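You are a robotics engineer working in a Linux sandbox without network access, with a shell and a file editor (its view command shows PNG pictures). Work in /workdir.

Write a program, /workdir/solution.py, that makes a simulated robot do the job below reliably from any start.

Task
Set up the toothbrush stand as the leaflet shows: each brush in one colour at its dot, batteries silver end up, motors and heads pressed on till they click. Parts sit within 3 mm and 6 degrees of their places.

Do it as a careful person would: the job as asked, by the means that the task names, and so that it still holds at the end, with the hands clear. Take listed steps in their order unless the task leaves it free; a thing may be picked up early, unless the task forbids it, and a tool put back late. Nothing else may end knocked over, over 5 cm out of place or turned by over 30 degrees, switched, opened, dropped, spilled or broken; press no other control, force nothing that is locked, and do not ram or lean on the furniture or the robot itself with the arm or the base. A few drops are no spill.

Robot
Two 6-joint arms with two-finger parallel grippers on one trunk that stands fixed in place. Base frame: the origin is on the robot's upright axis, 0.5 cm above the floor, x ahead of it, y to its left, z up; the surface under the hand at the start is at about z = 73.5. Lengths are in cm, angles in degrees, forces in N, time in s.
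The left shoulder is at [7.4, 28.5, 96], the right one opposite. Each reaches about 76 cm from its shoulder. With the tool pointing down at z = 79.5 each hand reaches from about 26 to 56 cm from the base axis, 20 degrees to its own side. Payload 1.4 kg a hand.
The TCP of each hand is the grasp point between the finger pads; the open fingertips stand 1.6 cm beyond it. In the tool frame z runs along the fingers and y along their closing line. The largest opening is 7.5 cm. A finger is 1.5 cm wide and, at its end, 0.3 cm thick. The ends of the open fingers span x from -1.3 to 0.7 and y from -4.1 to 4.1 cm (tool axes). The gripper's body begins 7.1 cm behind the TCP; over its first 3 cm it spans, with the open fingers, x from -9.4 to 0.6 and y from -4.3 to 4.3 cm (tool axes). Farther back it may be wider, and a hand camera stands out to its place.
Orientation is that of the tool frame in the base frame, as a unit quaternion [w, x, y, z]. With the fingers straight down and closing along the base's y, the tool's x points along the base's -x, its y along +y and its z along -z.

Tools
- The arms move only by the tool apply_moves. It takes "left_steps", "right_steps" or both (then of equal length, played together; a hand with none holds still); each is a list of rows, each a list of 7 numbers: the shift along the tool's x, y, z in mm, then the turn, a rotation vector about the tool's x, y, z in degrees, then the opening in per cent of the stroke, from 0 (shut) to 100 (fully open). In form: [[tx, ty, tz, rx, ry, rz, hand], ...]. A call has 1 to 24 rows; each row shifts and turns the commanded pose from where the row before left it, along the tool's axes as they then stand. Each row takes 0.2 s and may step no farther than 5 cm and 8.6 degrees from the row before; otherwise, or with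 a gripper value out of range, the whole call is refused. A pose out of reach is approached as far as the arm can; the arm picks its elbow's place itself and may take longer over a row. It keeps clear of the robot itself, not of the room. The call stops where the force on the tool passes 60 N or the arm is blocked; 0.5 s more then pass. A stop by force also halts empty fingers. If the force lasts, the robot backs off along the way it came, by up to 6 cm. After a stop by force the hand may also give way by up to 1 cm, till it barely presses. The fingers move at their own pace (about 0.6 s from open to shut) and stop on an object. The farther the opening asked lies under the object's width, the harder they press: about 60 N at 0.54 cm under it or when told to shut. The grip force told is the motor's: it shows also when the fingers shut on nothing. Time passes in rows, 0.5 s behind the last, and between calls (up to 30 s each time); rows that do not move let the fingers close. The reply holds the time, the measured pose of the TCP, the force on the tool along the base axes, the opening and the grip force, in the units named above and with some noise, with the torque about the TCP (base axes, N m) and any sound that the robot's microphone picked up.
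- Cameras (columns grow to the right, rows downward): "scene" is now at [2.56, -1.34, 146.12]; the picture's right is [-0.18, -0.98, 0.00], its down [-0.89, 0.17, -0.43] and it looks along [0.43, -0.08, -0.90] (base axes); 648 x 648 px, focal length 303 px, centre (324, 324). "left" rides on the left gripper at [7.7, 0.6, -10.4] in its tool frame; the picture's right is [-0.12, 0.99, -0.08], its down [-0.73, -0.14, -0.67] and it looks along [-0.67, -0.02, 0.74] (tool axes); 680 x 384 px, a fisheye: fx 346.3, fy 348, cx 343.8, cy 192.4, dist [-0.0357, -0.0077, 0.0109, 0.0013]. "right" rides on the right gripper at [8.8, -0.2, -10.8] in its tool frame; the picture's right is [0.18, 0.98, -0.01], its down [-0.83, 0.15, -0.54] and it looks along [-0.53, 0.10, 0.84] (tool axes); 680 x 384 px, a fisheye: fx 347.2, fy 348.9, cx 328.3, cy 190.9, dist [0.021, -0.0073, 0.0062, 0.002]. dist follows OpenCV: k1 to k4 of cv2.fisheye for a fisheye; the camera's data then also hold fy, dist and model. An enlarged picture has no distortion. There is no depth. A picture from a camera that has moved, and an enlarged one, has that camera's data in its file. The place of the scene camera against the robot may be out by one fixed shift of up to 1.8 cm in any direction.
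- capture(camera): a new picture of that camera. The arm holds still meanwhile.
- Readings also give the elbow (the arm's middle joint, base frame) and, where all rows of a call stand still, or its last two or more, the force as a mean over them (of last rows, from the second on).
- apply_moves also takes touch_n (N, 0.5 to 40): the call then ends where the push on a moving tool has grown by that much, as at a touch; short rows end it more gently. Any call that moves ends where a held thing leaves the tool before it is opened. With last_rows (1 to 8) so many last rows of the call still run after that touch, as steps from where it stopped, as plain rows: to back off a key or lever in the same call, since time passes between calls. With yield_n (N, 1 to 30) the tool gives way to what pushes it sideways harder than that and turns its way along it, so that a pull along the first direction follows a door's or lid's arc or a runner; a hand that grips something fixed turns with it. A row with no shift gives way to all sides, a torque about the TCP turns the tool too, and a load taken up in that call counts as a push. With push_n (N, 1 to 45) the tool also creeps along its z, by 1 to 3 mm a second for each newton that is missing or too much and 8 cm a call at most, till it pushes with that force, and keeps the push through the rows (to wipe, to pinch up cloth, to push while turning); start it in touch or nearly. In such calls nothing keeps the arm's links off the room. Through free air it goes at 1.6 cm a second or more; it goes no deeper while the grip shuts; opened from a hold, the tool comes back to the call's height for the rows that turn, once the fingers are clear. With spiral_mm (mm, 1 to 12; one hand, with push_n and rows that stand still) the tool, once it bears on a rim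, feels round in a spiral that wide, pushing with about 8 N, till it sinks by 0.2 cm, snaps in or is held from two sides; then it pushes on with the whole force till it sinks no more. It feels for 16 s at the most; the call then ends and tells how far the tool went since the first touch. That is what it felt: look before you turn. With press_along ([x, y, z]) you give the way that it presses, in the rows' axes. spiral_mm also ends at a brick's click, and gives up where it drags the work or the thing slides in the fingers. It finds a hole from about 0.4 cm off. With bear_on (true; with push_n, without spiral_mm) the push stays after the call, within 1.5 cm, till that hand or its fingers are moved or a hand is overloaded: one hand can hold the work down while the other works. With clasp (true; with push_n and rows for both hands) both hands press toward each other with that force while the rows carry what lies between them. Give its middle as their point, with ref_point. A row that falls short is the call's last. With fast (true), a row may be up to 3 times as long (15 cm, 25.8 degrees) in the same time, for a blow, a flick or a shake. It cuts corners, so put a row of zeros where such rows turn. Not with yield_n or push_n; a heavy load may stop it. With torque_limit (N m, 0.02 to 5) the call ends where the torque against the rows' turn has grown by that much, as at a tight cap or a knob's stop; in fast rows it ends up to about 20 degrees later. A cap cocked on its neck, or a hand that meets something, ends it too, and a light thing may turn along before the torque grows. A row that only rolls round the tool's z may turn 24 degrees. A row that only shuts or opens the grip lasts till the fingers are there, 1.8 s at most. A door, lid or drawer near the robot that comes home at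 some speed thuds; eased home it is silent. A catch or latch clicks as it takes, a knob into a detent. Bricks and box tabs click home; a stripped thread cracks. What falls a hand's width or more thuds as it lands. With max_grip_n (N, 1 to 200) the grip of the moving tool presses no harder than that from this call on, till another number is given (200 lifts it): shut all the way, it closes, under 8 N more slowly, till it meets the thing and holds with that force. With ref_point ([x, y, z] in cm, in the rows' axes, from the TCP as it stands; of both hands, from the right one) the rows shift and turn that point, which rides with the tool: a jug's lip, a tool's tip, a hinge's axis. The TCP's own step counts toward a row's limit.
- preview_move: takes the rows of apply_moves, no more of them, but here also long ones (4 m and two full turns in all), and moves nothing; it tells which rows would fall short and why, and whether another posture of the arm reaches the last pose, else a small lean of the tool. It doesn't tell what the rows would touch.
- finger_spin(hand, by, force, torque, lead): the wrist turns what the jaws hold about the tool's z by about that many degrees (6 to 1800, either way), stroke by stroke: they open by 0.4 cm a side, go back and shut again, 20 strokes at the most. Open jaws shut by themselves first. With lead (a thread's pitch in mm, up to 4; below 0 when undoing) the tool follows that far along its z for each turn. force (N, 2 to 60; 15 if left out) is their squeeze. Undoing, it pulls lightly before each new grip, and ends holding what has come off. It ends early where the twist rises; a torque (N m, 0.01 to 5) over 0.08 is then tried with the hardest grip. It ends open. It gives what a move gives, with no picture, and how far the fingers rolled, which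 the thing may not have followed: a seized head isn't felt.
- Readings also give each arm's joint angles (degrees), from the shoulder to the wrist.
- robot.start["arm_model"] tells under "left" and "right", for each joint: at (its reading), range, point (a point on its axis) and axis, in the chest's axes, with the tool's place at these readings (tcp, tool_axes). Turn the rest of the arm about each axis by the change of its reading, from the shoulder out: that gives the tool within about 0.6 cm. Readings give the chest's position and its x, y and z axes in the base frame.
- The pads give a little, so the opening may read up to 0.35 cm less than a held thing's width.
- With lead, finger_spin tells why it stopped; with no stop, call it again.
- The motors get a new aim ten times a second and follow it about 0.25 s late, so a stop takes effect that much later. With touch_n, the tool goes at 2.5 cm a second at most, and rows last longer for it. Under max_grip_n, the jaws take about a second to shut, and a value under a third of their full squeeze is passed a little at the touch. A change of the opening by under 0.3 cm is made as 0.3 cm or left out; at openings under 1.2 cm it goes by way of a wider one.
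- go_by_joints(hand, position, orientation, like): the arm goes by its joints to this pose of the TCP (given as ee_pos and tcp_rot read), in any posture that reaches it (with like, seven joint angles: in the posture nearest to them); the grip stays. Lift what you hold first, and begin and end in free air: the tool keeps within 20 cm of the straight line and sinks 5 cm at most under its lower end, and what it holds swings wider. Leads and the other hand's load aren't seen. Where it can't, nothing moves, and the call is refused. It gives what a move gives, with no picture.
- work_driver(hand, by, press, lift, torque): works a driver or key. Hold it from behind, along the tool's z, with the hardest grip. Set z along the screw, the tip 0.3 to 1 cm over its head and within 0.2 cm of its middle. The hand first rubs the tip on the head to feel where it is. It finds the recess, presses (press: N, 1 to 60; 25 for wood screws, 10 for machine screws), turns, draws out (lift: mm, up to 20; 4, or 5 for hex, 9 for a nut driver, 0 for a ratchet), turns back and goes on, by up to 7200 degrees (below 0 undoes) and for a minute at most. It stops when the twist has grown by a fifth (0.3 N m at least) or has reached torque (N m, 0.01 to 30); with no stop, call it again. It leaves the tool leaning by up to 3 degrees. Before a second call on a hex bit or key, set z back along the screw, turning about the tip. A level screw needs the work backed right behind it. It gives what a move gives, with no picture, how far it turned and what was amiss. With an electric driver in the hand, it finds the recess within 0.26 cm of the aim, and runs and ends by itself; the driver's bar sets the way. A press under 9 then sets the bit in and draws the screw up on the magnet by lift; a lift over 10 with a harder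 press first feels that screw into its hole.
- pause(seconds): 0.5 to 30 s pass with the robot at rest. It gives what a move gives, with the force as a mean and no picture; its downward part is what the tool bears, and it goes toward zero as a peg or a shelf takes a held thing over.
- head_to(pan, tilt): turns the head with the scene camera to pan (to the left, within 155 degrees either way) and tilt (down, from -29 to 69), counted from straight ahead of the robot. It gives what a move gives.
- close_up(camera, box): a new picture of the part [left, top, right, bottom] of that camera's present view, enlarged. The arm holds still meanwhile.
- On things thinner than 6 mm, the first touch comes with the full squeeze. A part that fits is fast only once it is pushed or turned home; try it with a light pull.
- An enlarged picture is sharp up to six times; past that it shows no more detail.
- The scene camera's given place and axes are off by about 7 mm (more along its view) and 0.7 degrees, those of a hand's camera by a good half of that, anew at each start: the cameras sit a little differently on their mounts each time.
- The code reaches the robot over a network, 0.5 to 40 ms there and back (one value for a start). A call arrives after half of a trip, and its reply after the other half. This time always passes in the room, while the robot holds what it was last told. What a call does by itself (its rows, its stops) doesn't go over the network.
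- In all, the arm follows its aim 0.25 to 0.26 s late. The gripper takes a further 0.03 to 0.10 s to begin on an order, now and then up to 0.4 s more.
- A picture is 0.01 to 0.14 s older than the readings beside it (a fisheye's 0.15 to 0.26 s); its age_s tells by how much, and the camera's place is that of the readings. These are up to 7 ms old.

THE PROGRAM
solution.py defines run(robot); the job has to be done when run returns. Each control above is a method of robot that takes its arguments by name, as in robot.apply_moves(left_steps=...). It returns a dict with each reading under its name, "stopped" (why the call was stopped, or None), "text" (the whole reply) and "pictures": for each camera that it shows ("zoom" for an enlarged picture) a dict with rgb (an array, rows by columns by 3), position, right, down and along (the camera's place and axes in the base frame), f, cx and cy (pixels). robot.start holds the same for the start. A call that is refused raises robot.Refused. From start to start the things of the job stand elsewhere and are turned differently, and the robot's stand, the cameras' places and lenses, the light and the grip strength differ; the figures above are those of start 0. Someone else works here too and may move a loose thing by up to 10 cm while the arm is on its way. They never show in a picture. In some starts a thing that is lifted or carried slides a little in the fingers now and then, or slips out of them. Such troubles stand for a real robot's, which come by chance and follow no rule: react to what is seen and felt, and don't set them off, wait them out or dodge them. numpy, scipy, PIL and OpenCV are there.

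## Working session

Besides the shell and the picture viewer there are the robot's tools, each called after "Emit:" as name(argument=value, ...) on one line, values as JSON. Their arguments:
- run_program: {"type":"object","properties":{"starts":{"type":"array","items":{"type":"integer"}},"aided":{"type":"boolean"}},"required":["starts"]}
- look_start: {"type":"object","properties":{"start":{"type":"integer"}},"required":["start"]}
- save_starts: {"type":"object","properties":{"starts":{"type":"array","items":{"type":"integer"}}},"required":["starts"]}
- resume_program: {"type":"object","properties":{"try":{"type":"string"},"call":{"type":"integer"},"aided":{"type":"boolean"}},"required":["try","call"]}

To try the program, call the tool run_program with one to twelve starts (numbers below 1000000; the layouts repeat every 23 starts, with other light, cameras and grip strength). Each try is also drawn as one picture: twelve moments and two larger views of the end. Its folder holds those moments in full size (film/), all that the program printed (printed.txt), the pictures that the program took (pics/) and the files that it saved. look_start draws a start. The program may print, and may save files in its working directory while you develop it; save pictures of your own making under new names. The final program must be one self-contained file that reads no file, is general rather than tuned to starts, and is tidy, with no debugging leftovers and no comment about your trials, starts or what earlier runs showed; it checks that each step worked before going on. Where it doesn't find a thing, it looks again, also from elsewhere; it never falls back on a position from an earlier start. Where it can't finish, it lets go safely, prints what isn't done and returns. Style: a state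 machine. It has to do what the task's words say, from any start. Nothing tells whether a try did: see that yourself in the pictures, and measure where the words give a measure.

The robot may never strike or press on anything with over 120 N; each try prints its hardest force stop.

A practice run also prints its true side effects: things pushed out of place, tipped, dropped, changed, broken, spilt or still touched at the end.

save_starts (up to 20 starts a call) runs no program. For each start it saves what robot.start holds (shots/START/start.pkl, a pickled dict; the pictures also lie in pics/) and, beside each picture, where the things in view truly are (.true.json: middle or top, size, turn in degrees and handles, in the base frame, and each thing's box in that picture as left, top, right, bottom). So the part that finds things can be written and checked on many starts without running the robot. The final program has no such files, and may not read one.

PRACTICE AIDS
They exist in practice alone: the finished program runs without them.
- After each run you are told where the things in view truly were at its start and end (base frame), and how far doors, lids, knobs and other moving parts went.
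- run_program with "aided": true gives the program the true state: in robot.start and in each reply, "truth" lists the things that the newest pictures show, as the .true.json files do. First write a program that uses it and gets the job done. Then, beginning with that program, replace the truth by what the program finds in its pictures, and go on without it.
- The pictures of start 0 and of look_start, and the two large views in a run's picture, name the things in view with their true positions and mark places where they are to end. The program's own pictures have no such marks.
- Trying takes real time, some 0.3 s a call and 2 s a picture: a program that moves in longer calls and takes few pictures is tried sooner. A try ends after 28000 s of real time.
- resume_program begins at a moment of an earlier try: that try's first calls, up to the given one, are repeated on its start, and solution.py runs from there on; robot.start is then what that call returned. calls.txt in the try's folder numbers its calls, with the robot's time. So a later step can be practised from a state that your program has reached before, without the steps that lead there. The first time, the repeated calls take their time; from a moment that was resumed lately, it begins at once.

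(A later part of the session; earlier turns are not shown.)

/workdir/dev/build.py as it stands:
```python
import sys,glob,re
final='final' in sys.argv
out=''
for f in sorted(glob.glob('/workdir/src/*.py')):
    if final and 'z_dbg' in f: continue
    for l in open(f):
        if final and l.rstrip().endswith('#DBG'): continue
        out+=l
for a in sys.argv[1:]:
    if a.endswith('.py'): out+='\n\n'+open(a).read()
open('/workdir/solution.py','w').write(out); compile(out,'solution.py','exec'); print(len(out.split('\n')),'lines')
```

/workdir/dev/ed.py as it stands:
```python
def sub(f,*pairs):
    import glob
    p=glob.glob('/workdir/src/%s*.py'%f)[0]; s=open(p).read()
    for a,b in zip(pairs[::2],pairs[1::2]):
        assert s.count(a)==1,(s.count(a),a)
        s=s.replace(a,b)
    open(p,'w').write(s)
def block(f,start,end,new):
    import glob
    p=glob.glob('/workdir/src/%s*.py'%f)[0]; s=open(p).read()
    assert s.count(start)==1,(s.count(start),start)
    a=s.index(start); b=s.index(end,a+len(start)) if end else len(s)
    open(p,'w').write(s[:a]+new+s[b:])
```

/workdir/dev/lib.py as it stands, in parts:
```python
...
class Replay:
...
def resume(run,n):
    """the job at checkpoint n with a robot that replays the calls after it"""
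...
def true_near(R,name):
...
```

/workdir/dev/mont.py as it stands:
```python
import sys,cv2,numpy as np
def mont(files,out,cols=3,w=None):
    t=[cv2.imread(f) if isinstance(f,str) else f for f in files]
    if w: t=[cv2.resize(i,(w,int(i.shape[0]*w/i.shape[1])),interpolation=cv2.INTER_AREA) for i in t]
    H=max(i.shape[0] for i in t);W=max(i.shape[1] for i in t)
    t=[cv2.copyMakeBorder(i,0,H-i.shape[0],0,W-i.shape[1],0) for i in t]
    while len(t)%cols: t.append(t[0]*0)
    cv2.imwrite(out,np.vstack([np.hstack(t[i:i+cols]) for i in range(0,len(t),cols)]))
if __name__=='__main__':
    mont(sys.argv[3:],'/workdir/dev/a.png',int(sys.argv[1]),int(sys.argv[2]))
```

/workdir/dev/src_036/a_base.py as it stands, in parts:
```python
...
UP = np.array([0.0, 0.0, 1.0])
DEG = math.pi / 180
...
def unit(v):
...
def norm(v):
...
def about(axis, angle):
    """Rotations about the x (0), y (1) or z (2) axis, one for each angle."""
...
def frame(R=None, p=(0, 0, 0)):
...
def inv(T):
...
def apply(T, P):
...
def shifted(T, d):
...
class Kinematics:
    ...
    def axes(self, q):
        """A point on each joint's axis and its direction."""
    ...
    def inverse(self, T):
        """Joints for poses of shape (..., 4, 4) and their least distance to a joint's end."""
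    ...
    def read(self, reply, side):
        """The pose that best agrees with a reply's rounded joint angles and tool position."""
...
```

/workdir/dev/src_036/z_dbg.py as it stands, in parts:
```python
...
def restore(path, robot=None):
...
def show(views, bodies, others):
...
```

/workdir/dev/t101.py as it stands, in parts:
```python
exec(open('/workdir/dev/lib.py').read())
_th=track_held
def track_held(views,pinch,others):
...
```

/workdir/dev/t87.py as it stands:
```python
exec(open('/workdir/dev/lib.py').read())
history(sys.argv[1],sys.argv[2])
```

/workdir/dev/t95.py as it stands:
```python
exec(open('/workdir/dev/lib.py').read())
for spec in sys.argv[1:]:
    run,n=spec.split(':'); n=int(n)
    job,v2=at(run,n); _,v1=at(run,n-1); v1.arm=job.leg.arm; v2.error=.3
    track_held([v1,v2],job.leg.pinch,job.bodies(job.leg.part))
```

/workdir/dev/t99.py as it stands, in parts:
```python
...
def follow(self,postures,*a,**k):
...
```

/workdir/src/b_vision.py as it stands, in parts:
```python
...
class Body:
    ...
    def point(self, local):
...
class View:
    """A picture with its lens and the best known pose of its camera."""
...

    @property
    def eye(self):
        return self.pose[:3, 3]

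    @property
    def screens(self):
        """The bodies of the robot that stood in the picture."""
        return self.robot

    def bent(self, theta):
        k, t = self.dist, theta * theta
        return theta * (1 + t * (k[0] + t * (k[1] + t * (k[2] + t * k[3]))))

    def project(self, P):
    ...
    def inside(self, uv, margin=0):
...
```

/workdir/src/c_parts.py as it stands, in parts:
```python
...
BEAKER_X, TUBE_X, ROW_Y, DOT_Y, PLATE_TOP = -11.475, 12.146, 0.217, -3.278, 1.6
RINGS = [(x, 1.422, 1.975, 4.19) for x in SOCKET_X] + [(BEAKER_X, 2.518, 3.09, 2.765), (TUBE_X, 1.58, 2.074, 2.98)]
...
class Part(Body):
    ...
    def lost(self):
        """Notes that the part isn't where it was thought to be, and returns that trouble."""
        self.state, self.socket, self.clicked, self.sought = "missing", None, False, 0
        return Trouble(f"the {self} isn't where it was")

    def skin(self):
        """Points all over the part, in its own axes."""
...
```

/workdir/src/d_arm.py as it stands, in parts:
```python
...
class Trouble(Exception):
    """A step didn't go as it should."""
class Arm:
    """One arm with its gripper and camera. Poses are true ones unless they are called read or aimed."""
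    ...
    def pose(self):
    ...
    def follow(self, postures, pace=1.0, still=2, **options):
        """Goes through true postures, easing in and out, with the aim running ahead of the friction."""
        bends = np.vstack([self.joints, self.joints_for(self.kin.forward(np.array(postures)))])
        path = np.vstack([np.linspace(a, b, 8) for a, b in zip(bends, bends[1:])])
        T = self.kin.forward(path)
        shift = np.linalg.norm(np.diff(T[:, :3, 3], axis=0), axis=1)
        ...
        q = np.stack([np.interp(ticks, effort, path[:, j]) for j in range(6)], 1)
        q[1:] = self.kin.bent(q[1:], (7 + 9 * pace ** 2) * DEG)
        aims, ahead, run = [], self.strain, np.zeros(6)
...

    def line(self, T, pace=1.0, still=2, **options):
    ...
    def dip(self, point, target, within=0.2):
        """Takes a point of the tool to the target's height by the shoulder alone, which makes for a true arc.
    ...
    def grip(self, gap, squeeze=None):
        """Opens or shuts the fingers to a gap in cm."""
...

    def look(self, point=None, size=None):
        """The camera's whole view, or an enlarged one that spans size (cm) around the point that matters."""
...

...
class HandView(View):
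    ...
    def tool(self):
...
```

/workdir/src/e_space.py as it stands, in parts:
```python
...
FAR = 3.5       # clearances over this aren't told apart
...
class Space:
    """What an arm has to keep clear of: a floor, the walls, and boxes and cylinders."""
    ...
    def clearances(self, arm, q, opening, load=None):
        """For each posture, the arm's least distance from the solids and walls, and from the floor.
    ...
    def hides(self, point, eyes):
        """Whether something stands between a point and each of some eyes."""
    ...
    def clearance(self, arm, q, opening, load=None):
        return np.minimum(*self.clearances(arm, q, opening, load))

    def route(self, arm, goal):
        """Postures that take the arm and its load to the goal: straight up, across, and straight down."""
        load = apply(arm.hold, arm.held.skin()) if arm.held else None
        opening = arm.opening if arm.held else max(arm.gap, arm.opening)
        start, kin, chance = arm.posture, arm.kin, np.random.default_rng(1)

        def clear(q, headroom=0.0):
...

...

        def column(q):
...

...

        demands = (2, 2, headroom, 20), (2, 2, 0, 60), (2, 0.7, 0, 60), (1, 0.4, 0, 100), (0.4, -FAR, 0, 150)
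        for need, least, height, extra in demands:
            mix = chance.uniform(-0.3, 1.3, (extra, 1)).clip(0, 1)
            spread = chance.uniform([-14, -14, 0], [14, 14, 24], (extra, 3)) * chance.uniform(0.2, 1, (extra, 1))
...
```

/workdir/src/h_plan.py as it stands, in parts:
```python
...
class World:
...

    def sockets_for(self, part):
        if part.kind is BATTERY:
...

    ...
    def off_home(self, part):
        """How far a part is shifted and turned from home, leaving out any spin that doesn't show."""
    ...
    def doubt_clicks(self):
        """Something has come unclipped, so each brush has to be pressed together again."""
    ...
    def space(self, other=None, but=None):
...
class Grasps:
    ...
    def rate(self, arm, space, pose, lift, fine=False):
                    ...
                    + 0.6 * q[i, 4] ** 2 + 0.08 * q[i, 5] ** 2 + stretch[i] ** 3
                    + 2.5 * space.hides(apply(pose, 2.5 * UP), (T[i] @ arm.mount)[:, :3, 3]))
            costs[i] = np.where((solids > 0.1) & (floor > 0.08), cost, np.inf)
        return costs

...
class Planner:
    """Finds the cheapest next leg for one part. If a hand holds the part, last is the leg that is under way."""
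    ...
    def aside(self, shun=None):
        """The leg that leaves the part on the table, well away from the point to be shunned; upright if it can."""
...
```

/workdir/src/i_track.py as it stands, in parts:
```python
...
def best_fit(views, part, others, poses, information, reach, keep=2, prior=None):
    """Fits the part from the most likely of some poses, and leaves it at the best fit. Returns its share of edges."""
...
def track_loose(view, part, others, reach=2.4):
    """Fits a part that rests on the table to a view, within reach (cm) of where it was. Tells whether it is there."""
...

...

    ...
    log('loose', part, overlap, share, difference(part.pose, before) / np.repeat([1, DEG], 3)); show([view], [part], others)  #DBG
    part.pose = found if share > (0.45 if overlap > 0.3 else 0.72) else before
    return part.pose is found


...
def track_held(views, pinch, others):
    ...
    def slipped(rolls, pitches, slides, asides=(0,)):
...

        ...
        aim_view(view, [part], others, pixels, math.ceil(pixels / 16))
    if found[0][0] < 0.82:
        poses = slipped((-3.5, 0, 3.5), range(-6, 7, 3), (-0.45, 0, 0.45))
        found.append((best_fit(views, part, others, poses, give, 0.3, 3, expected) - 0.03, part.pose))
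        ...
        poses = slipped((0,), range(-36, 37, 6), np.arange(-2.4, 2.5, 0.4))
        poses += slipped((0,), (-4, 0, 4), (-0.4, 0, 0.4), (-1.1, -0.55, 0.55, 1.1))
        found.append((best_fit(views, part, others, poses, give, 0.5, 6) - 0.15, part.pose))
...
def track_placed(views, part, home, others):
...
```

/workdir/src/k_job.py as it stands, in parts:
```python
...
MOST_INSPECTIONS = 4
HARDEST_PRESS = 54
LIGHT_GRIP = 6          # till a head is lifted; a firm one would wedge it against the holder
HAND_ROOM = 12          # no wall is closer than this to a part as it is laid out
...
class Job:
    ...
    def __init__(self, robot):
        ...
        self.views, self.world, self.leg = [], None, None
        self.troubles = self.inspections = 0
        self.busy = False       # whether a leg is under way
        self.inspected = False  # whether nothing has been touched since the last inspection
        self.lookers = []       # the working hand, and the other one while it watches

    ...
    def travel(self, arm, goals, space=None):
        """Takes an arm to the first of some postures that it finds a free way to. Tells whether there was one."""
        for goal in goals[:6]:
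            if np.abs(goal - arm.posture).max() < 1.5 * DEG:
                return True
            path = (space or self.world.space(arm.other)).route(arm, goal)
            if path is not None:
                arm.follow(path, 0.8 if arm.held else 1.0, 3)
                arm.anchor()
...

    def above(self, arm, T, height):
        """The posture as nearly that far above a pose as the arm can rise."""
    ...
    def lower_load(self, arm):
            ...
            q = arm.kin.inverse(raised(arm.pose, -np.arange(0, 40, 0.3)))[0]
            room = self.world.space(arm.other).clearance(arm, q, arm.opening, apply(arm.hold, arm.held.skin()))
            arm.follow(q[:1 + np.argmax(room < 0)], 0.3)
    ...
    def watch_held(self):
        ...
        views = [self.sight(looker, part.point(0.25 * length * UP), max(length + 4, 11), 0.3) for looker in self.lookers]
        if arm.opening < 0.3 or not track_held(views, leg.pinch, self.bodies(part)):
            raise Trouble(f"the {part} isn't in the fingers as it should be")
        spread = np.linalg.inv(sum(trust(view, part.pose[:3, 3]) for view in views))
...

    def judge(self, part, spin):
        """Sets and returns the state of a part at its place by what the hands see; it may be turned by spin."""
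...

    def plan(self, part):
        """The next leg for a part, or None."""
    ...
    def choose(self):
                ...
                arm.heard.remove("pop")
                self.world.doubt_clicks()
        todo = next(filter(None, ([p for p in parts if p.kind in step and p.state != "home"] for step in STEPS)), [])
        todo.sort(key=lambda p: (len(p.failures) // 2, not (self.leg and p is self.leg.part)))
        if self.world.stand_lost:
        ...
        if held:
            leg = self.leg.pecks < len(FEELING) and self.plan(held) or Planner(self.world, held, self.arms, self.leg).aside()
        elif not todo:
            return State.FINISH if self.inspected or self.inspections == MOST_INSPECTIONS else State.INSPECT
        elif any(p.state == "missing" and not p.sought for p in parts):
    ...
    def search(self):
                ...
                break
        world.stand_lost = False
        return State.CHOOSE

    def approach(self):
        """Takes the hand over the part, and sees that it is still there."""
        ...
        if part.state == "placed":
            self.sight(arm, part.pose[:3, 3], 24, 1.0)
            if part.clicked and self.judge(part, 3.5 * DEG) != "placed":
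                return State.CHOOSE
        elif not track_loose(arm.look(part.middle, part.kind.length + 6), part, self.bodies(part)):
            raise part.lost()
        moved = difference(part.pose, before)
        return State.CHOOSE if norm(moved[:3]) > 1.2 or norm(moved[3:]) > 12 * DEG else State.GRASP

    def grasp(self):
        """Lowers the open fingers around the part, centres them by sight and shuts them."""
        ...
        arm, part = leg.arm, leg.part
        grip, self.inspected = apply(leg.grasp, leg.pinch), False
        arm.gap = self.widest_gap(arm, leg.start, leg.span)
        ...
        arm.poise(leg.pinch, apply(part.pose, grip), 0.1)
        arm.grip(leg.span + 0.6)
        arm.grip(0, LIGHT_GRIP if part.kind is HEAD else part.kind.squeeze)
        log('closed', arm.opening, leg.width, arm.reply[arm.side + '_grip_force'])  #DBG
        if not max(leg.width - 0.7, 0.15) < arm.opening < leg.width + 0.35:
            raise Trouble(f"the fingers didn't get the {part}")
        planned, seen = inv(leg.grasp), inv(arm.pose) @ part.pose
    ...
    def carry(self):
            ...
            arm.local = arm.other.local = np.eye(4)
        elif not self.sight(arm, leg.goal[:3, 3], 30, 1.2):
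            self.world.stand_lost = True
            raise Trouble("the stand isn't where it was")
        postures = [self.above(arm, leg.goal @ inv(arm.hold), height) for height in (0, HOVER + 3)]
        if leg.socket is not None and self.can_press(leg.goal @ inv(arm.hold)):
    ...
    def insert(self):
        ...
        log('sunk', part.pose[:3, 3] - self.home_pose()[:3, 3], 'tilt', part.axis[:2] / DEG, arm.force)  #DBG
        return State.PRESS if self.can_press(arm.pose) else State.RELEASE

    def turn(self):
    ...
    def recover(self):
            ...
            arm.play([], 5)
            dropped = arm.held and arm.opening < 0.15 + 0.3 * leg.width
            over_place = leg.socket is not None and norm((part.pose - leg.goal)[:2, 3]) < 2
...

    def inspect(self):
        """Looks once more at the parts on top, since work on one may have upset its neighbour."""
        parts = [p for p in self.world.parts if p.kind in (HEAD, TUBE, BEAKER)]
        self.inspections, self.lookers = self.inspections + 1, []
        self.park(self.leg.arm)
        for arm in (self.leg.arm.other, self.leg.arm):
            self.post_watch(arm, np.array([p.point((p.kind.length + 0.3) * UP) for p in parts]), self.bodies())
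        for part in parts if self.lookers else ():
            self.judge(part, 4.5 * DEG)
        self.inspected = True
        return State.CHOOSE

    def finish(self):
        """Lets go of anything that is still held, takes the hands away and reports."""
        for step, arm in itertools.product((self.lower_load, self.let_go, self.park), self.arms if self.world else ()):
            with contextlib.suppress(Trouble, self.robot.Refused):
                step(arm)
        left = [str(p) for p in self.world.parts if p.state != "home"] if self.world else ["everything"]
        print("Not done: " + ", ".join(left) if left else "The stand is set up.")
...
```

```bash
cd /workdir; cp -r src dev/src_040; cat > dev/p31.py <<'E'
import sys; sys.path.insert(0,'/workdir/dev')
from ed import *
sub('d_','''    @property
    def heard_click(self):''','''    @property
    def empty(self):
        return self.opening < 0.15

    @property
    def bulk(self):
        """The opening that the hand needs room for, and the points of its load in the tool's axes."""
        return (self.opening, apply(self.hold, self.held.skin())) if self.held else (max(self.gap, self.opening), None)

    @property
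    def heard_click(self):''',
'''        """Goes through true postures, easing in and out, with the aim running ahead of the friction."""
''','''        """Goes through true postures, easing in and out, with the aim running ahead of the friction.
        There may be a pace for the way to each of them."""
        pace = np.repeat(np.broadcast_to(pace, len(postures)), 8)[1:]
''','(7 + 9 * pace ** 2)','(7 + 11 * pace.max() ** 2)',
'''    def look(self, point=None''','''    def sees(self, T, point):
        """Whether a point lies inside the camera's picture, for any number of poses of the tool."""
        view = View(self.lens, self.mount_fix @ self.mount)
        return view.inside(view.project((inv(T) @ np.r_[point, 1])[..., :3]), 6)

    def look(self, point=None''')
sub('e_','''        load = apply(arm.hold, arm.held.skin()) if arm.held else None
        opening = arm.opening if arm.held else max(arm.gap, arm.opening)
        start, kin, chance = arm.posture, arm.kin, np.random.default_rng(1)
''','''        start, kin, bulk, chance = arm.posture, arm.kin, arm.bulk, np.random.default_rng(1)
''','''self.clearances(arm, q, opening, load)
            return np.minimum(solids, floor - headroom)''','''self.clearances(arm, q, *bulk)
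            return np.minimum(solids, floor - headroom)''',
'''        demands = (2, 2, headroom, 20), (2, 2, 0, 60), (2, 0.7, 0, 60), (1, 0.4, 0, 100), (0.4, -FAR, 0, 150)
        for need, least, height, extra in demands:
''','''        for need, least, height, extra in ((3.2, 2, headroom, 20), (2, 2, headroom, 20), (2, 2, 0, 60), (2, 0.7, 0, 60),
                                           (1, 0.4, 0, 100), (0.4, -FAR, 0, 150)):
''','''    def route(self, arm, goal):''','''    def paces(self, arm, path):
        """How fast to take each stretch of a path. A quick arm strays from its way, so it has to have room."""
        q = np.linspace(np.vstack([arm.posture, path[:-1]]), path, 24)
        room = self.clearance(arm, q.reshape(-1, 6), *arm.bulk).reshape(24, -1).min(0)
        return np.interp(room, (2, 3.3, FAR), (0.35, 0.65, 0.85))

    def route(self, arm, goal):''')
sub('h_','''    def sockets_for(self, part):''','''    def summit(self, socket):
        """The top of a socket, or of what stands on it."""
        x, _, _, top = RINGS[socket]
        return [self.stand.point([x, ROW_Y, top]), *(p.point(p.kind.length * UP) for p in self.column(socket))][-1]

    def sockets_for(self, part):''',
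'''                    + 2.5 * space.hides(apply(pose, 2.5 * UP), (T[i] @ arm.mount)[:, :3, 3]))
''','''                    + 2.5 * space.hides(apply(pose, 2.5 * UP), (T[i] @ arm.mount)[:, :3, 3])
                    + 1.5 * (fine and ~arm.sees(shifted(T[i], lift * UP), pose[:3, 3])))
''')
sub('i_','share > (0.45 if overlap > 0.3 else 0.72)','share + 0.3 * overlap > 0.72',
'''    if found[0][0] < 0.82:
''','''    found.append((best_fit(views, part, others, slipped((0,), (0,), (-0.4, 0.4)), give, 0.3, 2, expected) - 0.025, part.pose))
    if found[0][0] < 0.82:
''','''slipped((0,), (-4, 0, 4), (-0.4, 0, 0.4), (-1.1, -0.55, 0.55, 1.1))''',
'''slipped((0,), (-4, 0, 4), np.arange(-2.8, 1.7, 0.4), np.arange(-2, 2.1, 0.5))''')
sub('k_','''        for goal in goals[:6]:
''','''        space = space or self.world.space(arm.other)
        for goal in goals[:6]:
''','(space or self.world.space(arm.other)).route(arm, goal)','space.route(arm, goal)',
'arm.follow(path, 0.8 if arm.held else 1.0, 3)','arm.follow(path, space.paces(arm, path), 3)',
'clearance(arm, q, arm.opening, apply(arm.hold, arm.held.skin()))','clearance(arm, q, *arm.bulk)',
'''    def above(self, arm, T, height):''','''    @contextlib.contextmanager
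    def in_view(self, arm, point):
        """Draws a hand back or tips it for a while, if its camera can't see a point otherwise."""
        T, posture = arm.pose, arm.posture
        if not arm.sees(T, point):
            back, tip = np.array(sorted(itertools.product(range(7), range(6)), key=sum)).T
            poses = shifted(T, np.outer(2 * back, unit(T[:3, 0] * [1, 1, 0]))) @ frame(about(1, 6 * DEG * tip))
            q, room = arm.kin.inverse(poses)
            free = (room > 4 * DEG) & (self.world.space(arm.other).clearance(arm, q, *arm.bulk) > 1.5)
            self.travel(arm, q[free & arm.sees(poses, point - 1.5 * UP)])
        yield
        self.travel(arm, [posture])

    def spot(self, arm, part):
        """Lets a hand that hovers over a loose part see just where it is."""
        with self.in_view(arm, part.point(0.4 * part.kind.length * UP)):
            if not track_loose(arm.look(part.middle, part.kind.length + 6), part, self.bodies(part)):
                raise part.lost()

    def above(self, arm, T, height):''',
'''        if arm.opening < 0.3 or not track_held(views, leg.pinch, self.bodies(part)):
''','''        if arm.empty or not track_held(views, leg.pinch, self.bodies(part)):
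            self.misfits += 1
''','''        self.troubles = self.inspections = 0
''','''        self.troubles = self.inspections = 0
        self.misfits = 0        # how often the part that is held couldn't be made out in the fingers
''')
block('k_','    def judge(self, part, spin):','    def plan(self, part):','''    def judge(self, part, spin, least):
        """Sets and returns the state of a part at its place by what the hands see.
        It may be turned by spin, and it is gone unless at least some share of its edges show."""
        world, kind, home, before = self.world, part.kind, self.world.home(part, part.socket), part.pose
        views = [self.sight(arm, apply(home, 0.4 * kind.length * UP), kind.length + 9, 0.6, part) for arm in self.lookers]
        share = track_placed(views, part, home, self.bodies(part))
        off = world.off_home(part)
        askew = norm(off[3:5]) > 7 * DEG or off[2] > kind.tight + 0.6
        if share < least:
            part.lost()
        elif share < FAIRLY_SEEN or askew and part.clicked and share < WELL_SEEN:
            part.state, part.pose = ("home", home) if part.clicked else (part.state, before)
        elif askew:
            part.state, part.socket, part.clicked = "loose", None, False
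        elif abs(off[5]) > spin or kind.tight and not part.clicked and (part.presses < 2 or off[2] > 0.15):
            part.state = "placed"
        else:
            part.state, part.pose = "home", home
        return part.state

''')
sub('k_','''HARDEST_PRESS = 54
''','''BARELY_SEEN, FAIRLY_SEEN, WELL_SEEN = 0.4, 0.57, 0.72     # shares of a part's edges
HARDEST_PRESS = 54
''','''                self.world.doubt_clicks()
''','''                self.world.doubt_clicks()
                return State.INSPECT
''','''            leg = self.leg.pecks < len(FEELING) and self.plan(held) or Planner(self.world, held, self.arms, self.leg).aside()
''','''            hopeful = self.leg.pecks < len(FEELING) and self.misfits < 2
            leg = hopeful and self.plan(held) or Planner(self.world, held, self.arms, self.leg).aside()
''','self.inspections == MOST','self.inspections >= MOST',
'''        world.stand_lost = False
        return State.CHOOSE
''','''        world.stand_lost = False
        handled = any(p.state == "missing" and p.legs for p in missing)
        return State.INSPECT if handled and not self.leg.arm.held else State.CHOOSE
''','''            self.sight(arm, part.pose[:3, 3], 24, 1.0)
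            if part.clicked and self.judge(part, 3.5 * DEG) != "placed":
                return State.CHOOSE
        elif not track_loose(arm.look(part.middle, part.kind.length + 6), part, self.bodies(part)):
            raise part.lost()
''','''            with self.in_view(arm, part.pose[:3, 3]):
                self.sight(arm, part.pose[:3, 3], 24, 1.0)
                if part.clicked and self.judge(part, 3.5 * DEG, 0) != "placed":
                    return State.CHOOSE
        else:
            self.spot(arm, part)
''','grip, self.inspected = apply(leg.grasp, leg.pinch), False','grip, self.inspected, self.misfits = apply(leg.grasp, leg.pinch), False, 0',
'''        arm.grip(leg.span + 0.6)
''','''        arm.dip(leg.pinch, apply(part.pose, grip), 0.4)
        arm.grip(leg.span + 0.6)
''','''        if not max(leg.width - 0.7, 0.15) < arm.opening < leg.width + 0.35:
''','''        if arm.empty and part.state == "placed" and part.failures:
            raise part.lost()
        if arm.empty or not leg.width - 0.7 < arm.opening < leg.width + 0.35:
''','''        elif not self.sight(arm, leg.goal[:3, 3], 30, 1.2):
            self.world.stand_lost = True
            raise Trouble("the stand isn't where it was")
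''','''            if self.misfits >= 2:
                return State.SET_DOWN
        else:
            with self.in_view(arm, self.mouth() - 2.5 * UP):
                if not self.sight(arm, leg.goal[:3, 3], 30, 1.2):
                    self.world.stand_lost = True
                    raise Trouble("the stand isn't where it was")
''','''        return State.PRESS if self.can_press(arm.pose) else State.RELEASE
''','''        if part.pose[2, 3] > self.home_pose()[2, 3] + kind.drop + kind.tight + 0.7:
            arm.line(frame(leg.goal[:3, :3], self.mouth() + UP) @ inv(arm.hold), 0.15)
            return self.try_anew(State.CARRY)
        return State.PRESS if self.can_press(arm.pose) else State.RELEASE
''','''            if not track_loose(arm.look(part.middle, part.kind.length + 6), part, self.bodies(part)):
                raise part.lost()
            return State.CHOOSE
        self.judge(part, 3.5 * DEG)
        if part.state == "loose" or part.state == "placed" and (part.presses or not part.kind.tight):
''','''            self.spot(arm, part)
            return State.CHOOSE
        state = self.judge(part, 3.5 * DEG, 0 if part.clicked else FAIRLY_SEEN)
        if state != "home" and (state != "placed" or part.presses or not part.kind.tight):
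''','dropped = arm.held and arm.opening < 0.15 + 0.3 * leg.width','dropped = arm.held and arm.empty')
block('k_','    def inspect(self):','    def finish(self):','''    def inspect(self):
        """Looks once more at what is on top of each socket: work on one part may have upset its neighbour,
        and a part that was lost may be there after all."""
        world, sockets = self.world, range(len(RINGS))
        self.inspections, self.lookers = self.inspections + 1, []
        self.park(self.leg.arm)
        for arm in (self.leg.arm.other, self.leg.arm):
            self.post_watch(arm, np.array([world.summit(socket) + 0.3 * UP for socket in sockets]), self.bodies())
        for socket in sockets if self.lookers else ():
            lost = [p for p in world.parts if p.state == "missing" and p.legs and socket in world.sockets_for(p)]
            for part in reversed(world.column(socket) + lost[:1]):
                part.socket, least = socket, {"home": BARELY_SEEN, "placed": FAIRLY_SEEN, "missing": WELL_SEEN}[part.state]
                if self.judge(part, 4.5 * DEG, least) != "missing":
                    break
        self.inspected = True
        return State.CHOOSE

''')
E
python3 dev/p31.py && python3 dev/build.py && awk 'length>126' src/[a-k]*.py | grep -v DBG; grep -n "MOST_INSPECTIONS" src/k_job.py
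```

```text
3053 lines
15:MOST_INSPECTIONS = 4
368:            return State.FINISH if self.inspected or self.inspections >= MOST_INSPECTIONS else State.INSPECT
```

```bash
cd /workdir; cat > dev/p32.py <<'E'
import sys; sys.path.insert(0,'/workdir/dev')
from ed import *
sub('k_','MOST_INSPECTIONS = 4','MOST_INSPECTIONS = 6','T, posture = arm.pose, arm.posture','T, posture, drawn = arm.pose, arm.posture, False',
'            self.travel(arm, q[free & arm.sees','            drawn = self.travel(arm, q[free & arm.sees',
'''        yield
        self.travel(arm, [posture])''','''        yield
        if drawn:
            self.travel(arm, [posture])''','''        if share < least:
            part.lost()''','''        if share < least:
            part.pose = before
            part.lost()''')
sub('c_','''        self.state, self.socket, self.clicked, self.sought = "missing", None, False, 0
''','''        self.sought *= self.state == "missing"
        self.state, self.socket, self.clicked = "missing", None, False
''')
E
python3 dev/p32.py && python3 dev/build.py
python3 dev/t95.py 040_start1020:860 | tail -1
cat > dev/t102.py <<'E'
exec(open('/workdir/dev/lib.py').read())
job,R=resume('040_start1020',852); job.misfits=0
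Job.travel_=Job.travel
_l=log
def log(*a):
    if a[0] in('held','poised','seen at'): _l(*a)
Space.paces=lambda s,arm,p: 0.8 if arm.held else 1.0
Arm.sees=lambda s,T,p: np.ones(T.shape[:-2],bool)
try: t=time.time(); print(job.carry(), time.time()-t)
except End as e: print('end',e)
E
python3 dev/t102.py
```

```text
3056 lines
[0] held tube [0.37 0.57 0.71] [ 0.45 -0.64  0.16  4.77  2.22 -0.36]
end (857, 'apply_moves')
```

```bash
cd /workdir; cat > dev/t102.py <<'E'
exec(open('/workdir/dev/lib.py').read())
run,n=sys.argv[1],int(sys.argv[2])
d=glob.glob('/workdir/runs/'+run)[0]; R=Replay(d); R.i=next(i for i,e in enumerate(R.L) if e['n']==n-1)
job=restore(d+'/ck/v_%d.pkl'%n,R); job.misfits=0
t=time.time(); job.watch_held(); print(time.time()-t, job.leg.part.middle-job.world.stand.pose[:3,3], np.array(true_near(R,'tube')['centre'])-true_near(R,'stand')['centre'])
E
python3 dev/t102.py 040_start1020 859
```

```text
[0] moved before picture 0.05
[0] stand right 296 312 [ 0.    0.01 -0.02 -0.04  0.02  0.04] 
[0] stand left 646 901 [-0.12  0.15  0.22 -0.05  0.39 -0.1 ] 
[0] held tube [0.32 0.34 0.37 0.67] [-0.03 -0.39  2.21  3.13  0.76  0.23]
8.172255039215088 [  0.04 -10.45   9.  ] [ -0.1 -10.6   7. ]
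```

Emit:
run_program(starts=[1017,1018,1020,1012,1022,1023,1024,1025], aided=true)

```text
start 1017: the program ran to its end; ended at 1556 s after 1034 calls; force stops 0; side effects: none; picture: runs/043_start1017/film.png
truly, at the start (base frame, cm): toothbrush stand middle [37.4, 15.4, 76.7], turned -79.0 degrees; blue brush handle middle [45.6, 31.4, 78.1], turned 75.0 degrees; battery middle [62.9, 4.5, 77.0], turned 29.0 degrees; red brush handle middle [42.8, 46.2, 78.1], turned 12.0 degrees; battery middle [55.0, -1.2, 77.0], turned -133.0 degrees; green brush handle middle [28.1, 43.5, 78.1], turned 129.0 degrees; battery middle [43.4, -5.6, 77.0], turned -119.0 degrees; yellow rinsing beaker middle [53.2, 11.5, 78.7], turned -47.0 degrees; teal toothpaste tube middle [76.7, -14.9, 80.1], turned -72.0 degrees; blue brush motor middle [39.5, 39.3, 76.0], turned -21.0 degrees; blue brush head middle [66.4, -11.1, 78.4], turned -61.0 degrees; red brush motor middle [58.9, 34.1, 76.0], turned 104.0 degrees; red brush head middle [62.0, -10.7, 78.4], turned -50.0 degrees; green brush motor middle [33.9, 50.4, 76.0], turned -36.0 degrees; green brush head middle [60.7, -3.8, 78.4], turned -63.0 degrees
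truly, at the end (base frame, cm): toothbrush stand middle [37.4, 15.4, 76.7], turned -79.0 degrees; blue brush handle middle [36.9, 19.6, 79.5], turned 54.0 degrees; battery middle [38.8, 9.2, 81.7], turned -9.0 degrees; red brush handle middle [37.8, 14.4, 79.5], turned 3.0 degrees; green brush handle middle [38.8, 9.2, 79.5], turned 129.0 degrees; battery middle [37.8, 14.3, 81.7], turned -121.0 degrees; yellow rinsing beaker middle [35.7, 25.7, 80.2], turned 56.0 degrees; teal toothpaste tube middle [39.8, 4.1, 81.6], turned -75.0 degrees; blue brush motor middle [36.9, 19.6, 85.3], turned 139.0 degrees; blue brush head middle [36.7, 19.6, 90.1], turned -79.0 degrees; red brush motor middle [37.8, 14.4, 85.3], turned 149.0 degrees; red brush head middle [37.7, 14.4, 90.1], turned -80.0 degrees; green brush motor middle [38.8, 9.2, 85.3], turned 149.0 degrees; green brush head middle [38.7, 9.2, 90.1], turned -79.0 degrees
truly, parts that move: bathroom door lever turns from 0 (shut) to 40 (open) degrees: -0 at the start, -0 to -0 on the way, -0 at the end
The stand is set up.

start 1018: the program ran to its end; ended at 1598 s after 1071 calls; force stops 0; side effects: none; picture: runs/043_start1018/film.png
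truly, at the start (base frame, cm): toothbrush stand middle [44.9, 0.6, 75.6], turned -89.0 degrees; blue brush handle middle [46.1, 38.4, 77.2], turned -179.0 degrees; battery middle [56.5, -9.5, 76.0], turned 152.0 degrees; red brush handle middle [31.0, 11.6, 77.2], turned 131.0 degrees; battery middle [33.7, -37.1, 76.0], turned 107.0 degrees; green brush handle middle [46.6, 18.9, 77.2], turned -134.0 degrees; battery middle [61.2, -15.6, 76.0], turned -111.0 degrees; yellow rinsing beaker middle [55.6, -0.2, 77.9], turned -4.0 degrees; teal toothpaste tube middle [45.0, -37.4, 79.4], turned -35.0 degrees; blue brush motor middle [60.2, 25.5, 74.8], turned -174.0 degrees; blue brush head middle [54.8, -29.5, 77.5], turned -99.0 degrees; red brush motor middle [45.0, 29.5, 74.8], turned -150.0 degrees; red brush head middle [54.5, -26.1, 77.5], turned -99.0 degrees; green brush motor middle [60.7, 37.0, 74.8], turned -102.0 degrees; green brush head middle [55.8, -32.2, 77.5], turned -95.0 degrees; spares holder middle [53.7, -29.8, 74.6], turned -84.0 degrees
truly, at the end (base frame, cm): toothbrush stand middle [44.9, 0.6, 75.6], turned -89.0 degrees; blue brush handle middle [45.1, 5.2, 78.8], turned 147.0 degrees; red brush handle middle [45.2, -0.7, 78.8], turned 121.0 degrees; battery middle [45.2, 5.2, 81.2], turned 107.0 degrees; green brush handle middle [45.2, -6.5, 78.8], turned -132.0 degrees; yellow rinsing beaker middle [45.1, 12.0, 79.5], turned -30.0 degrees; teal toothpaste tube middle [45.3, -12.1, 81.1], turned -89.0 degrees; blue brush motor middle [45.1, 5.2, 85.2], turned -117.0 degrees; blue brush head middle [45.0, 5.2, 90.5], turned -89.0 degrees; red brush motor middle [45.2, -0.7, 85.2], turned 33.0 degrees; red brush head middle [45.0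, -0.7, 90.5], turned -90.0 degrees; green brush motor middle [45.2, -6.5, 85.2], turned 110.0 degrees; green brush head middle [45.1, -6.5, 90.5], turned -90.0 degrees; spares holder middle [53.7, -29.8, 74.6], turned -84.0 degrees
The stand is set up.

start 1020: the program ran to its end; ended at 1683 s after 1122 calls; force stops 0; side effects: none; picture: runs/043_start1020/film.png
truly, at the start (base frame, cm): toothbrush stand middle [38.4, -2.0, 76.1], turned -90.0 degrees; blue brush handle middle [54.8, 11.2, 77.5], turned 77.0 degrees; battery middle [62.9, -10.0, 76.5], turned -19.0 degrees; red brush handle middle [40.0, 35.6, 77.5], turned 34.0 degrees; battery middle [50.3, -6.7, 76.5], turned 165.0 degrees; green brush handle middle [34.1, 24.8, 77.5], turned -114.0 degrees; battery middle [35.5, -22.6, 76.5], turned -86.0 degrees; yellow rinsing beaker middle [73.6, -31.6, 78.1], turned -157.0 degrees; teal toothpaste tube middle [57.4, -2.2, 79.6], turned 80.0 degrees; blue brush motor middle [50.0, 42.1, 75.3], turned -128.0 degrees; blue brush head middle [57.1, -26.7, 77.8], turned -98.0 degrees; red brush motor middle [47.8, 29.9, 75.3], turned 143.0 degrees; red brush head middle [60.1, -32.2, 77.8], turned -71.0 degrees; green brush motor middle [45.5, 18.2, 75.3], turned -119.0 degrees; green brush head middle [57.8, -23.7, 77.8], turned -95.0 degrees; spares holder middle [56.1, -27.3, 75.1], turned -86.0 degrees
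truly, at the end (base frame, cm): toothbrush stand middle [38.4, -2.0, 76.1], turned -90.0 degrees; blue brush handle middle [38.6, 2.3, 79.0], turned 60.0 degrees; red brush handle middle [38.6, -3.1, 79.0], turned 35.0 degrees; green brush handle middle [38.5, -8.5, 79.0], turned -123.0 degrees; battery middle [38.5, -3.1, 81.2], turned -68.0 degrees; yellow rinsing beaker middle [38.7, 8.6, 79.7], turned -179.0 degrees; teal toothpaste tube middle [38.5, -13.6, 81.1], turned 89.0 degrees; blue brush motor middle [38.6, 2.3, 84.9], turned 32.0 degrees; blue brush head middle [38.5, 2.3, 89.8], turned -91.0 degrees; red brush motor middle [38.6, -3.1, 84.9], turned 13.0 degrees; red brush head middle [38.5, -3.1, 89.8], turned -91.0 degrees; green brush motor middle [38.5, -8.5, 84.9], turned -49.0 degrees; green brush head middle [38.4, -8.5, 89.8], turned -91.0 degrees; spares holder middle [56.1, -27.3, 75.1], turned -86.0 degrees
grasp: the tube isn't where it was
check: the beaker isn't home yet
The stand is set up.

start 1012: the program ran to its end; ended at 1352 s after 946 calls; force stops 0; side effects: none; picture: runs/043_start1012/film.png
truly, at the start (base frame, cm): toothbrush stand middle [34.9, -6.0, 75.6], turned -118.0 degrees; blue brush handle middle [47.5, 28.9, 77.1], turned 120.0 degrees; battery middle [38.3, -50.2, 76.0], turned -131.0 degrees; red brush handle middle [42.7, -8.7, 77.1], turned 112.0 degrees; battery middle [18.4, -17.0, 76.0], turned 155.0 degrees; green brush handle middle [52.9, 5.7, 77.1], turned -2.0 degrees; battery middle [47.4, -22.7, 76.0], turned 65.0 degrees; yellow rinsing beaker middle [21.6, -39.5, 77.8], turned -68.0 degrees; teal toothpaste tube middle [43.9, -16.6, 79.3], turned 63.0 degrees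; blue brush motor middle [38.6, 14.8, 74.9], turned -135.0 degrees; blue brush head middle [46.2, -37.3, 77.5], turned -124.0 degrees; red brush motor middle [49.2, 15.0, 74.9], turned 119.0 degrees; red brush head middle [44.5, -41.7, 77.5], turned -100.0 degrees; green brush motor middle [54.8, 34.0, 74.9], turned -144.0 degrees; green brush head middle [40.9, -43.4, 77.5], turned -117.0 degrees; spares holder middle [42.3, -39.0, 74.6], turned -120.0 degrees
truly, at the end (base frame, cm): toothbrush stand middle [34.9, -6.0, 75.6], turned -118.0 degrees; blue brush handle middle [37.2, -2.2, 78.7], turned 68.0 degrees; battery middle [31.7, -12.1, 81.0], turned -84.0 degrees; red brush handle middle [34.5, -7.2, 78.7], turned 92.0 degrees; battery middle [34.4, -7.2, 81.0], turned -53.0 degrees; green brush handle middle [31.8, -12.1, 78.7], turned -40.0 degrees; yellow rinsing beaker middle [40.3, 3.7, 79.4], turned 63.0 degrees; teal toothpaste tube middle [29.3, -16.8, 80.9], turned 61.0 degrees; blue brush motor middle [37.2, -2.2, 84.9], turned -45.0 degrees; blue brush head middle [37.0, -2.1, 90.0], turned -120.0 degrees; red brush motor middle [34.5, -7.2, 84.9], turned 34.0 degrees; red brush head middle [34.4, -7.1, 90.0], turned -120.0 degrees; green brush motor middle [31.8, -12.1, 84.9], turned 21.0 degrees; green brush head middle [31.6, -12.1, 90.0], turned -119.0 degrees; spares holder middle [42.3, -39.0, 74.6], turned -120.0 degrees
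The stand is set up.

start 1022: the program ran to its end; ended at 1488 s after 918 calls; force stops 0; side effects: none; picture: runs/043_start1022/film.png
truly, at the start (base frame, cm): toothbrush stand middle [39.2, 10.1, 75.1], turned -85.0 degrees; blue brush handle middle [26.8, 37.9, 76.5], turned 23.0 degrees; battery middle [45.5, -30.7, 75.5], turned 51.0 degrees; red brush handle middle [54.4, 42.9, 76.5], turned -155.0 degrees; battery middle [42.9, -35.4, 75.5], turned 43.0 degrees; green brush handle middle [52.3, 3.8, 76.5], turned -76.0 degrees; battery middle [62.8, -25.2, 75.5], turned -41.0 degrees; yellow rinsing beaker middle [25.4, -3.3, 77.2], turned 4.0 degrees; teal toothpaste tube middle [33.9, -18.7, 78.6], turned -173.0 degrees; blue brush motor middle [37.5, 30.5, 74.4], turned -88.0 degrees; blue brush head middle [53.3, -16.3, 76.9], turned -109.0 degrees; red brush motor middle [51.3, 14.8, 74.4], turned 73.0 degrees; red brush head middle [51.9, -20.3, 76.9], turned -109.0 degrees; green brush motor middle [45.8, 44.2, 76.5], turned -102.0 degrees; green brush head middle [54.7, -12.2, 76.9], turned -109.0 degrees; spares holder middle [50.8, -15.4, 74.2], turned -109.0 degrees
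truly, at the end (base frame, cm): toothbrush stand middle [39.2, 10.1, 75.1], turned -85.0 degrees; blue brush handle middle [39.0, 14.4, 78.0], turned -73.0 degrees; battery middle [40.0, 3.7, 80.2], turned 89.0 degrees; red brush handle middle [39.5, 9.1, 78.0], turned -169.0 degrees; battery middle [38.9, 14.4, 80.2], turned 62.0 degrees; green brush handle middle [40.0, 3.7, 78.0], turned -82.0 degrees; yellow rinsing beaker middle [38.4, 20.7, 78.7], turned 114.0 degrees; teal toothpaste tube middle [40.5, -1.4, 80.1], turned -83.0 degrees; blue brush motor middle [39.0, 14.4, 83.9], turned 158.0 degrees; blue brush head middle [38.9, 14.4, 88.8], turned -84.0 degrees; red brush motor middle [39.5, 9.1, 83.9], turned 144.0 degrees; red brush head middle [39.4, 9.1, 88.8], turned -85.0 degrees; green brush motor middle [40.0, 3.7, 83.9], turned -106.0 degrees; green brush head middle [39.9, 3.6, 88.8], turned -85.0 degrees; spares holder middle [50.5, -15.2, 74.2], turned -109.0 degrees
The stand is set up.

start 1023: the program ran to its end; ended at 911 s after 584 calls; force stops 0; side effects: none; picture: runs/043_start1023/film.png
truly, at the start (base frame, cm): toothbrush stand middle [41.1, -8.2, 76.7], turned -20.0 degrees; blue brush handle middle [54.6, 25.6, 78.1], turned 24.0 degrees; battery middle [35.4, -36.0, 77.1], turned 90.0 degrees; red brush handle middle [41.0, 23.4, 78.1], turned 21.0 degrees; battery middle [31.5, -52.8, 77.1], turned 115.0 degrees; green brush handle middle [48.1, 14.6, 78.1], turned 60.0 degrees; battery middle [26.0, -60.7, 77.1], turned 21.0 degrees; yellow rinsing beaker middle [30.9, -39.6, 78.8], turned -105.0 degrees; teal toothpaste tube middle [41.8, -29.3, 80.2], turned -10.0 degrees; blue brush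 motor middle [65.8, 5.2, 76.0], turned -55.0 degrees; blue brush head middle [41.8, -53.6, 78.5], turned -109.0 degrees; red brush motor middle [66.2, 12.5, 76.0], turned -47.0 degrees; red brush head middle [47.4, -51.5, 78.5], turned -104.0 degrees; green brush motor middle [46.1, 8.9, 76.0], turned 117.0 degrees; green brush head middle [45.3, -46.4, 78.5], turned -130.0 degrees; spares holder middle [43.6, -49.8, 75.8], turned -117.0 degrees
truly, at the end (base frame, cm): toothbrush stand middle [41.1, -8.2, 76.7], turned -20.0 degrees; blue brush handle middle [37.2, -6.6, 79.6], turned -25.0 degrees; red brush handle middle [42.3, -8.3, 79.6], turned 21.0 degrees; green brush handle middle [47.3, -10.2, 79.6], turned 64.0 degrees; battery middle [42.3, -8.3, 81.8], turned 23.0 degrees; yellow rinsing beaker middle [30.9, -39.6, 78.8], turned -105.0 degrees; teal toothpaste tube middle [41.8, -29.3, 80.2], turned -10.0 degrees; blue brush motor middle [37.2, -6.6, 85.4], turned 142.0 degrees; blue brush head middle [41.8, -53.6, 78.5], turned -109.0 degrees; red brush motor middle [72.5, 5.9, 76.1], turned 43.0 degrees; red brush head middle [47.4, -51.5, 78.5], turned -104.0 degrees; green brush motor middle [47.3, -10.2, 85.4], turned 23.0 degrees; green brush head middle [45.3, -46.4, 78.5], turned -130.0 degrees; spares holder middle [43.6, -49.8, 75.8], turned -117.0 degrees; toothbrush leaflet middle [69.5, -28.3, 88.1], turned -95.0 degrees
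grasp: the red motor isn't where it was
Not done: blue head, red motor, red head, green head, tube, beaker

start 1024: the program ran to its end; ended at 1808 s after 1149 calls; force stops 0; side effects: none; picture: runs/043_start1024/film.png
truly, at the start (base frame, cm): toothbrush stand middle [35.5, 21.0, 75.1], turned -67.0 degrees; blue brush handle middle [68.9, 45.2, 76.6], turned 147.0 degrees; battery middle [37.6, -11.0, 75.5], turned -124.0 degrees; red brush handle middle [23.0, 40.4, 76.6], turned 55.0 degrees; battery middle [51.1, 23.6, 75.5], turned -15.0 degrees; green brush handle middle [32.8, -25.6, 76.6], turned -138.0 degrees; battery middle [51.9, 4.7, 75.5], turned 112.0 degrees; yellow rinsing beaker middle [30.4, 48.5, 77.3], turned -9.0 degrees; teal toothpaste tube middle [56.1, 43.5, 78.7], turned 2.0 degrees; blue brush motor middle [53.6, 10.9, 76.6], turned -47.0 degrees; blue brush head middle [55.1, -2.8, 77.0], turned -79.0 degrees; red brush motor middle [22.6, 53.5, 74.4], turned -125.0 degrees; red brush head middle [58.1, -11.1, 77.0], turned -49.0 degrees; green brush motor middle [43.0, 44.9, 74.4], turned -30.0 degrees; green brush head middle [55.3, -6.2, 77.0], turned -72.0 degrees; spares holder middle [54.8, -9.2, 74.1], turned -68.0 degrees
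truly, at the end (base frame, cm): toothbrush stand middle [35.5, 21.0, 75.1], turned -67.0 degrees; blue brush handle middle [33.9, 25.1, 78.1], turned 120.0 degrees; red brush handle middle [36.1, 20.0, 78.1], turned 68.0 degrees; green brush handle middle [38.3, 14.9, 78.1], turned -126.0 degrees; yellow rinsing beaker middle [31.4, 31.2, 78.8], turned 122.0 degrees; teal toothpaste tube middle [40.3, 10.0, 80.3], turned -67.0 degrees; blue brush motor middle [33.9, 25.1, 84.2], turned -23.0 degrees; blue brush head middle [33.8, 25.1, 89.3], turned -67.0 degrees; red brush motor middle [36.1, 20.0, 84.2], turned -41.0 degrees; red brush head middle [36.0, 20.0, 89.3], turned -67.0 degrees; green brush motor middle [38.3, 14.9, 84.2], turned -89.0 degrees; green brush head middle [38.2, 14.8, 89.3], turned -67.0 degrees; spares holder middle [54.8, -9.2, 74.1], turned -68.0 degrees
truly, parts that move: bathroom door lever turns from 0 (shut) to 40 (open) degrees: -0 at the start, -0 to -0 on the way, -0 at the end
The stand is set up.

start 1025: the program ran to its end; ended at 1494 s after 948 calls; force stops 0; side effects: none; picture: runs/043_start1025/film.png
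truly, at the start (base frame, cm): toothbrush stand middle [45.5, 4.6, 75.2], turned -80.0 degrees; blue brush handle middle [46.5, -20.7, 76.6], turned -162.0 degrees; battery middle [40.1, -14.1, 75.6], turned -99.0 degrees; red brush handle middle [31.5, -4.4, 76.6], turned 42.0 degrees; battery middle [39.6, -26.2, 75.6], turned 175.0 degrees; green brush handle middle [46.9, 46.4, 76.6], turned 112.0 degrees; battery middle [49.2, -37.2, 75.6], turned 32.0 degrees; yellow rinsing beaker middle [34.0, 38.9, 77.3], turned -95.0 degrees; teal toothpaste tube middle [69.4, 35.3, 78.8], turned -68.0 degrees; blue brush motor middle [57.1, 18.7, 74.4], turned 82.0 degrees; blue brush head middle [63.1, -20.6, 77.0], turned -91.0 degrees; red brush motor middle [53.7, 31.1, 74.4], turned -12.0 degrees; red brush head middle [61.4, -29.6, 77.0], turned -81.0 degrees; green brush motor middle [60.8, 42.5, 74.4], turned -109.0 degrees; green brush head middle [60.3, -22.2, 77.0], turned -83.0 degrees; spares holder middle [58.9, -23.1, 74.2], turned -101.0 degrees
truly, at the end (base frame, cm): toothbrush stand middle [45.5, 4.6, 75.2], turned -80.0 degrees; blue brush handle middle [45.0, 9.0, 78.2], turned -123.0 degrees; battery middle [46.0, 3.4, 80.5], turned -96.0 degrees; red brush handle middle [46.0, 3.5, 78.2], turned 31.0 degrees; battery middle [45.0, 9.0, 80.5], turned -168.0 degrees; green brush handle middle [46.9, -2.0, 78.2], turned 58.0 degrees; battery middle [46.9, -2.0, 80.5], turned 74.0 degrees; yellow rinsing beaker middle [43.8, 15.5, 78.9], turned -56.0 degrees; teal toothpaste tube middle [47.8, -7.4, 80.4], turned -78.0 degrees; blue brush motor middle [45.0, 9.0, 84.3], turned 46.0 degrees; blue brush head middle [44.9, 9.0, 89.4], turned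 -80.0 degrees; red brush motor middle [46.0, 3.5, 84.3], turned 125.0 degrees; red brush head middle [45.9, 3.4, 89.4], turned -81.0 degrees; green brush motor middle [46.9, -2.0, 84.3], turned 166.0 degrees; green brush head middle [46.8, -2.1, 89.4], turned -81.0 degrees; spares holder middle [58.9, -23.1, 74.2], turned -101.0 degrees
approach: the arm fell short
The stand is set up.
```

```bash
cd /workdir; python3 dev/t87.py 043_start1023 'red brush motor' | tail; grep -n "leg red motor" runs/043_start1023/log.txt | cut -c1-150; tail -42 runs/043_start1023/log.txt | cut -c1-150
```

```text
0 red brush motor [66.2, 12.5, 76.0] -47.0 90 [74.8, 77.3]
486 red brush motor [72.5, 5.9, 76.1] 43.0 90 [74.7, 77.4]
531:[480] leg red motor left cost 18.85 g 130.00 1.10 skew 0.00 None [38.74 17.82 76.04]
[556] base [0.   0.08 0.01] 202 232
[556] held green motor [0.96 0.94] [-0.16  0.05 -0.11 -0.4  -0.12  0.03]
[556] == ALIGN green motor t=872 real=885 MB=223/272
[564] poise 7 [3, 4] [ 0.   -0.02] 0.86 fold 53.96
[565] stand right 1099 1360 [ 0.18 -0.09 -0.05 -0.02  0.26 -0.09] 
[565] base [-0.06 -0.01  0.06] 168 176
[566] stand left 546 648 [-0.14 -0.22 -0.16 -0.3  -0.06  0.29] 
[566] base [0.  0.1 0. ] 228 263
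[566] held green motor [0.96 0.94] [ 0.    0.01  0.04  0.01 -0.06 -0.  ]
[566] poised [ 0.1  -0.13] 0.78 tilt [-1.07 -0.24]
[567] poise 1 [3, 4] [0.03 0.02] 0.80 fold 53.95
[568] stand right 1086 1348 [ 0.04  0.02 -0.02  0.07  0.09  0.13] 
[568] base [-0.05 -0.01  0.04] 165 177
[569] stand left 554 647 [-0.13 -0.09 -0.03 -0.05 -0.03  0.3 ] 
[569] base [0.   0.1  0.01] 223 258
[569] held green motor [0.97 0.73] [ 0.   -0.01  0.03  0.03 -0.02  0.  ]
[569] poised [0.02 0.03] 0.78 tilt [-0.83 -0.73]
[569] == INSERT green motor t=884 real=903 MB=223/272
[570] dipped [-0.22 -0.05 -0.1 ] 1.23 [ 2.04  0.05 -0.01]
[571] stand right 1108 1380 [ 0.12 -0.11  0.09  0.18  0.16  0.24] 
[571] base [0.04 0.03 0.  ] 50 55
[572] stand left 525 715 [-0.09 -0.09  0.04  0.09 -0.1   0.22] 
[572] base [ 0.11  0.14 -0.05] 98 138
[572] held green motor [0.94 0.81] [-0.07 -0.01  0.07  0.07 -0.02 -0.  ]
[572] seen at [-0.08 -0.06 -0.78] True
[573] sunk [0.08 0.17 0.09] tilt [ 0.21 -0.44] [7.45 2.81 2.94]
[573] == PRESS green motor t=889 real=913 MB=223/272
[574] REPLY None ['heard: snap']
[574] press 4 [-0.09 -0.07 -0.22 -0.1   0.18 -0.02] [-0.4 -0.1  5.6] 2.42
[574] == RELEASE green motor t=890 real=915 MB=223/272
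[577] == CHECK green motor t=895 real=920 MB=223/272
[578] stand right 693 798 [-0.06 -0.03 -0.07 -0.31 -0.03 -0.26] 
[578] base [-0.    0.01  0.  ] 36 47
[579] stand left 448 631 [-0.13 -0.2   0.35  0.69 -0.31 -0.06] 
[579] base [0.07 0.02 0.  ] 23 46
[579] check green motor [0.91] [-0.01 -0.01  0.04  0.19 -0.11 -0.  ] True
[579] == CHOOSE green motor t=895 real=923 MB=223/272
[579] == CHOOSE green motor t=895 real=923 MB=223/272
[579] == CHOOSE green motor t=895 real=923 MB=223/272
[579] == CHOOSE green motor t=895 real=924 MB=223/272
[579] == CHOOSE green motor t=895 real=924 MB=223/272
[579] == FINISH green motor t=895 real=924 MB=223/272
```

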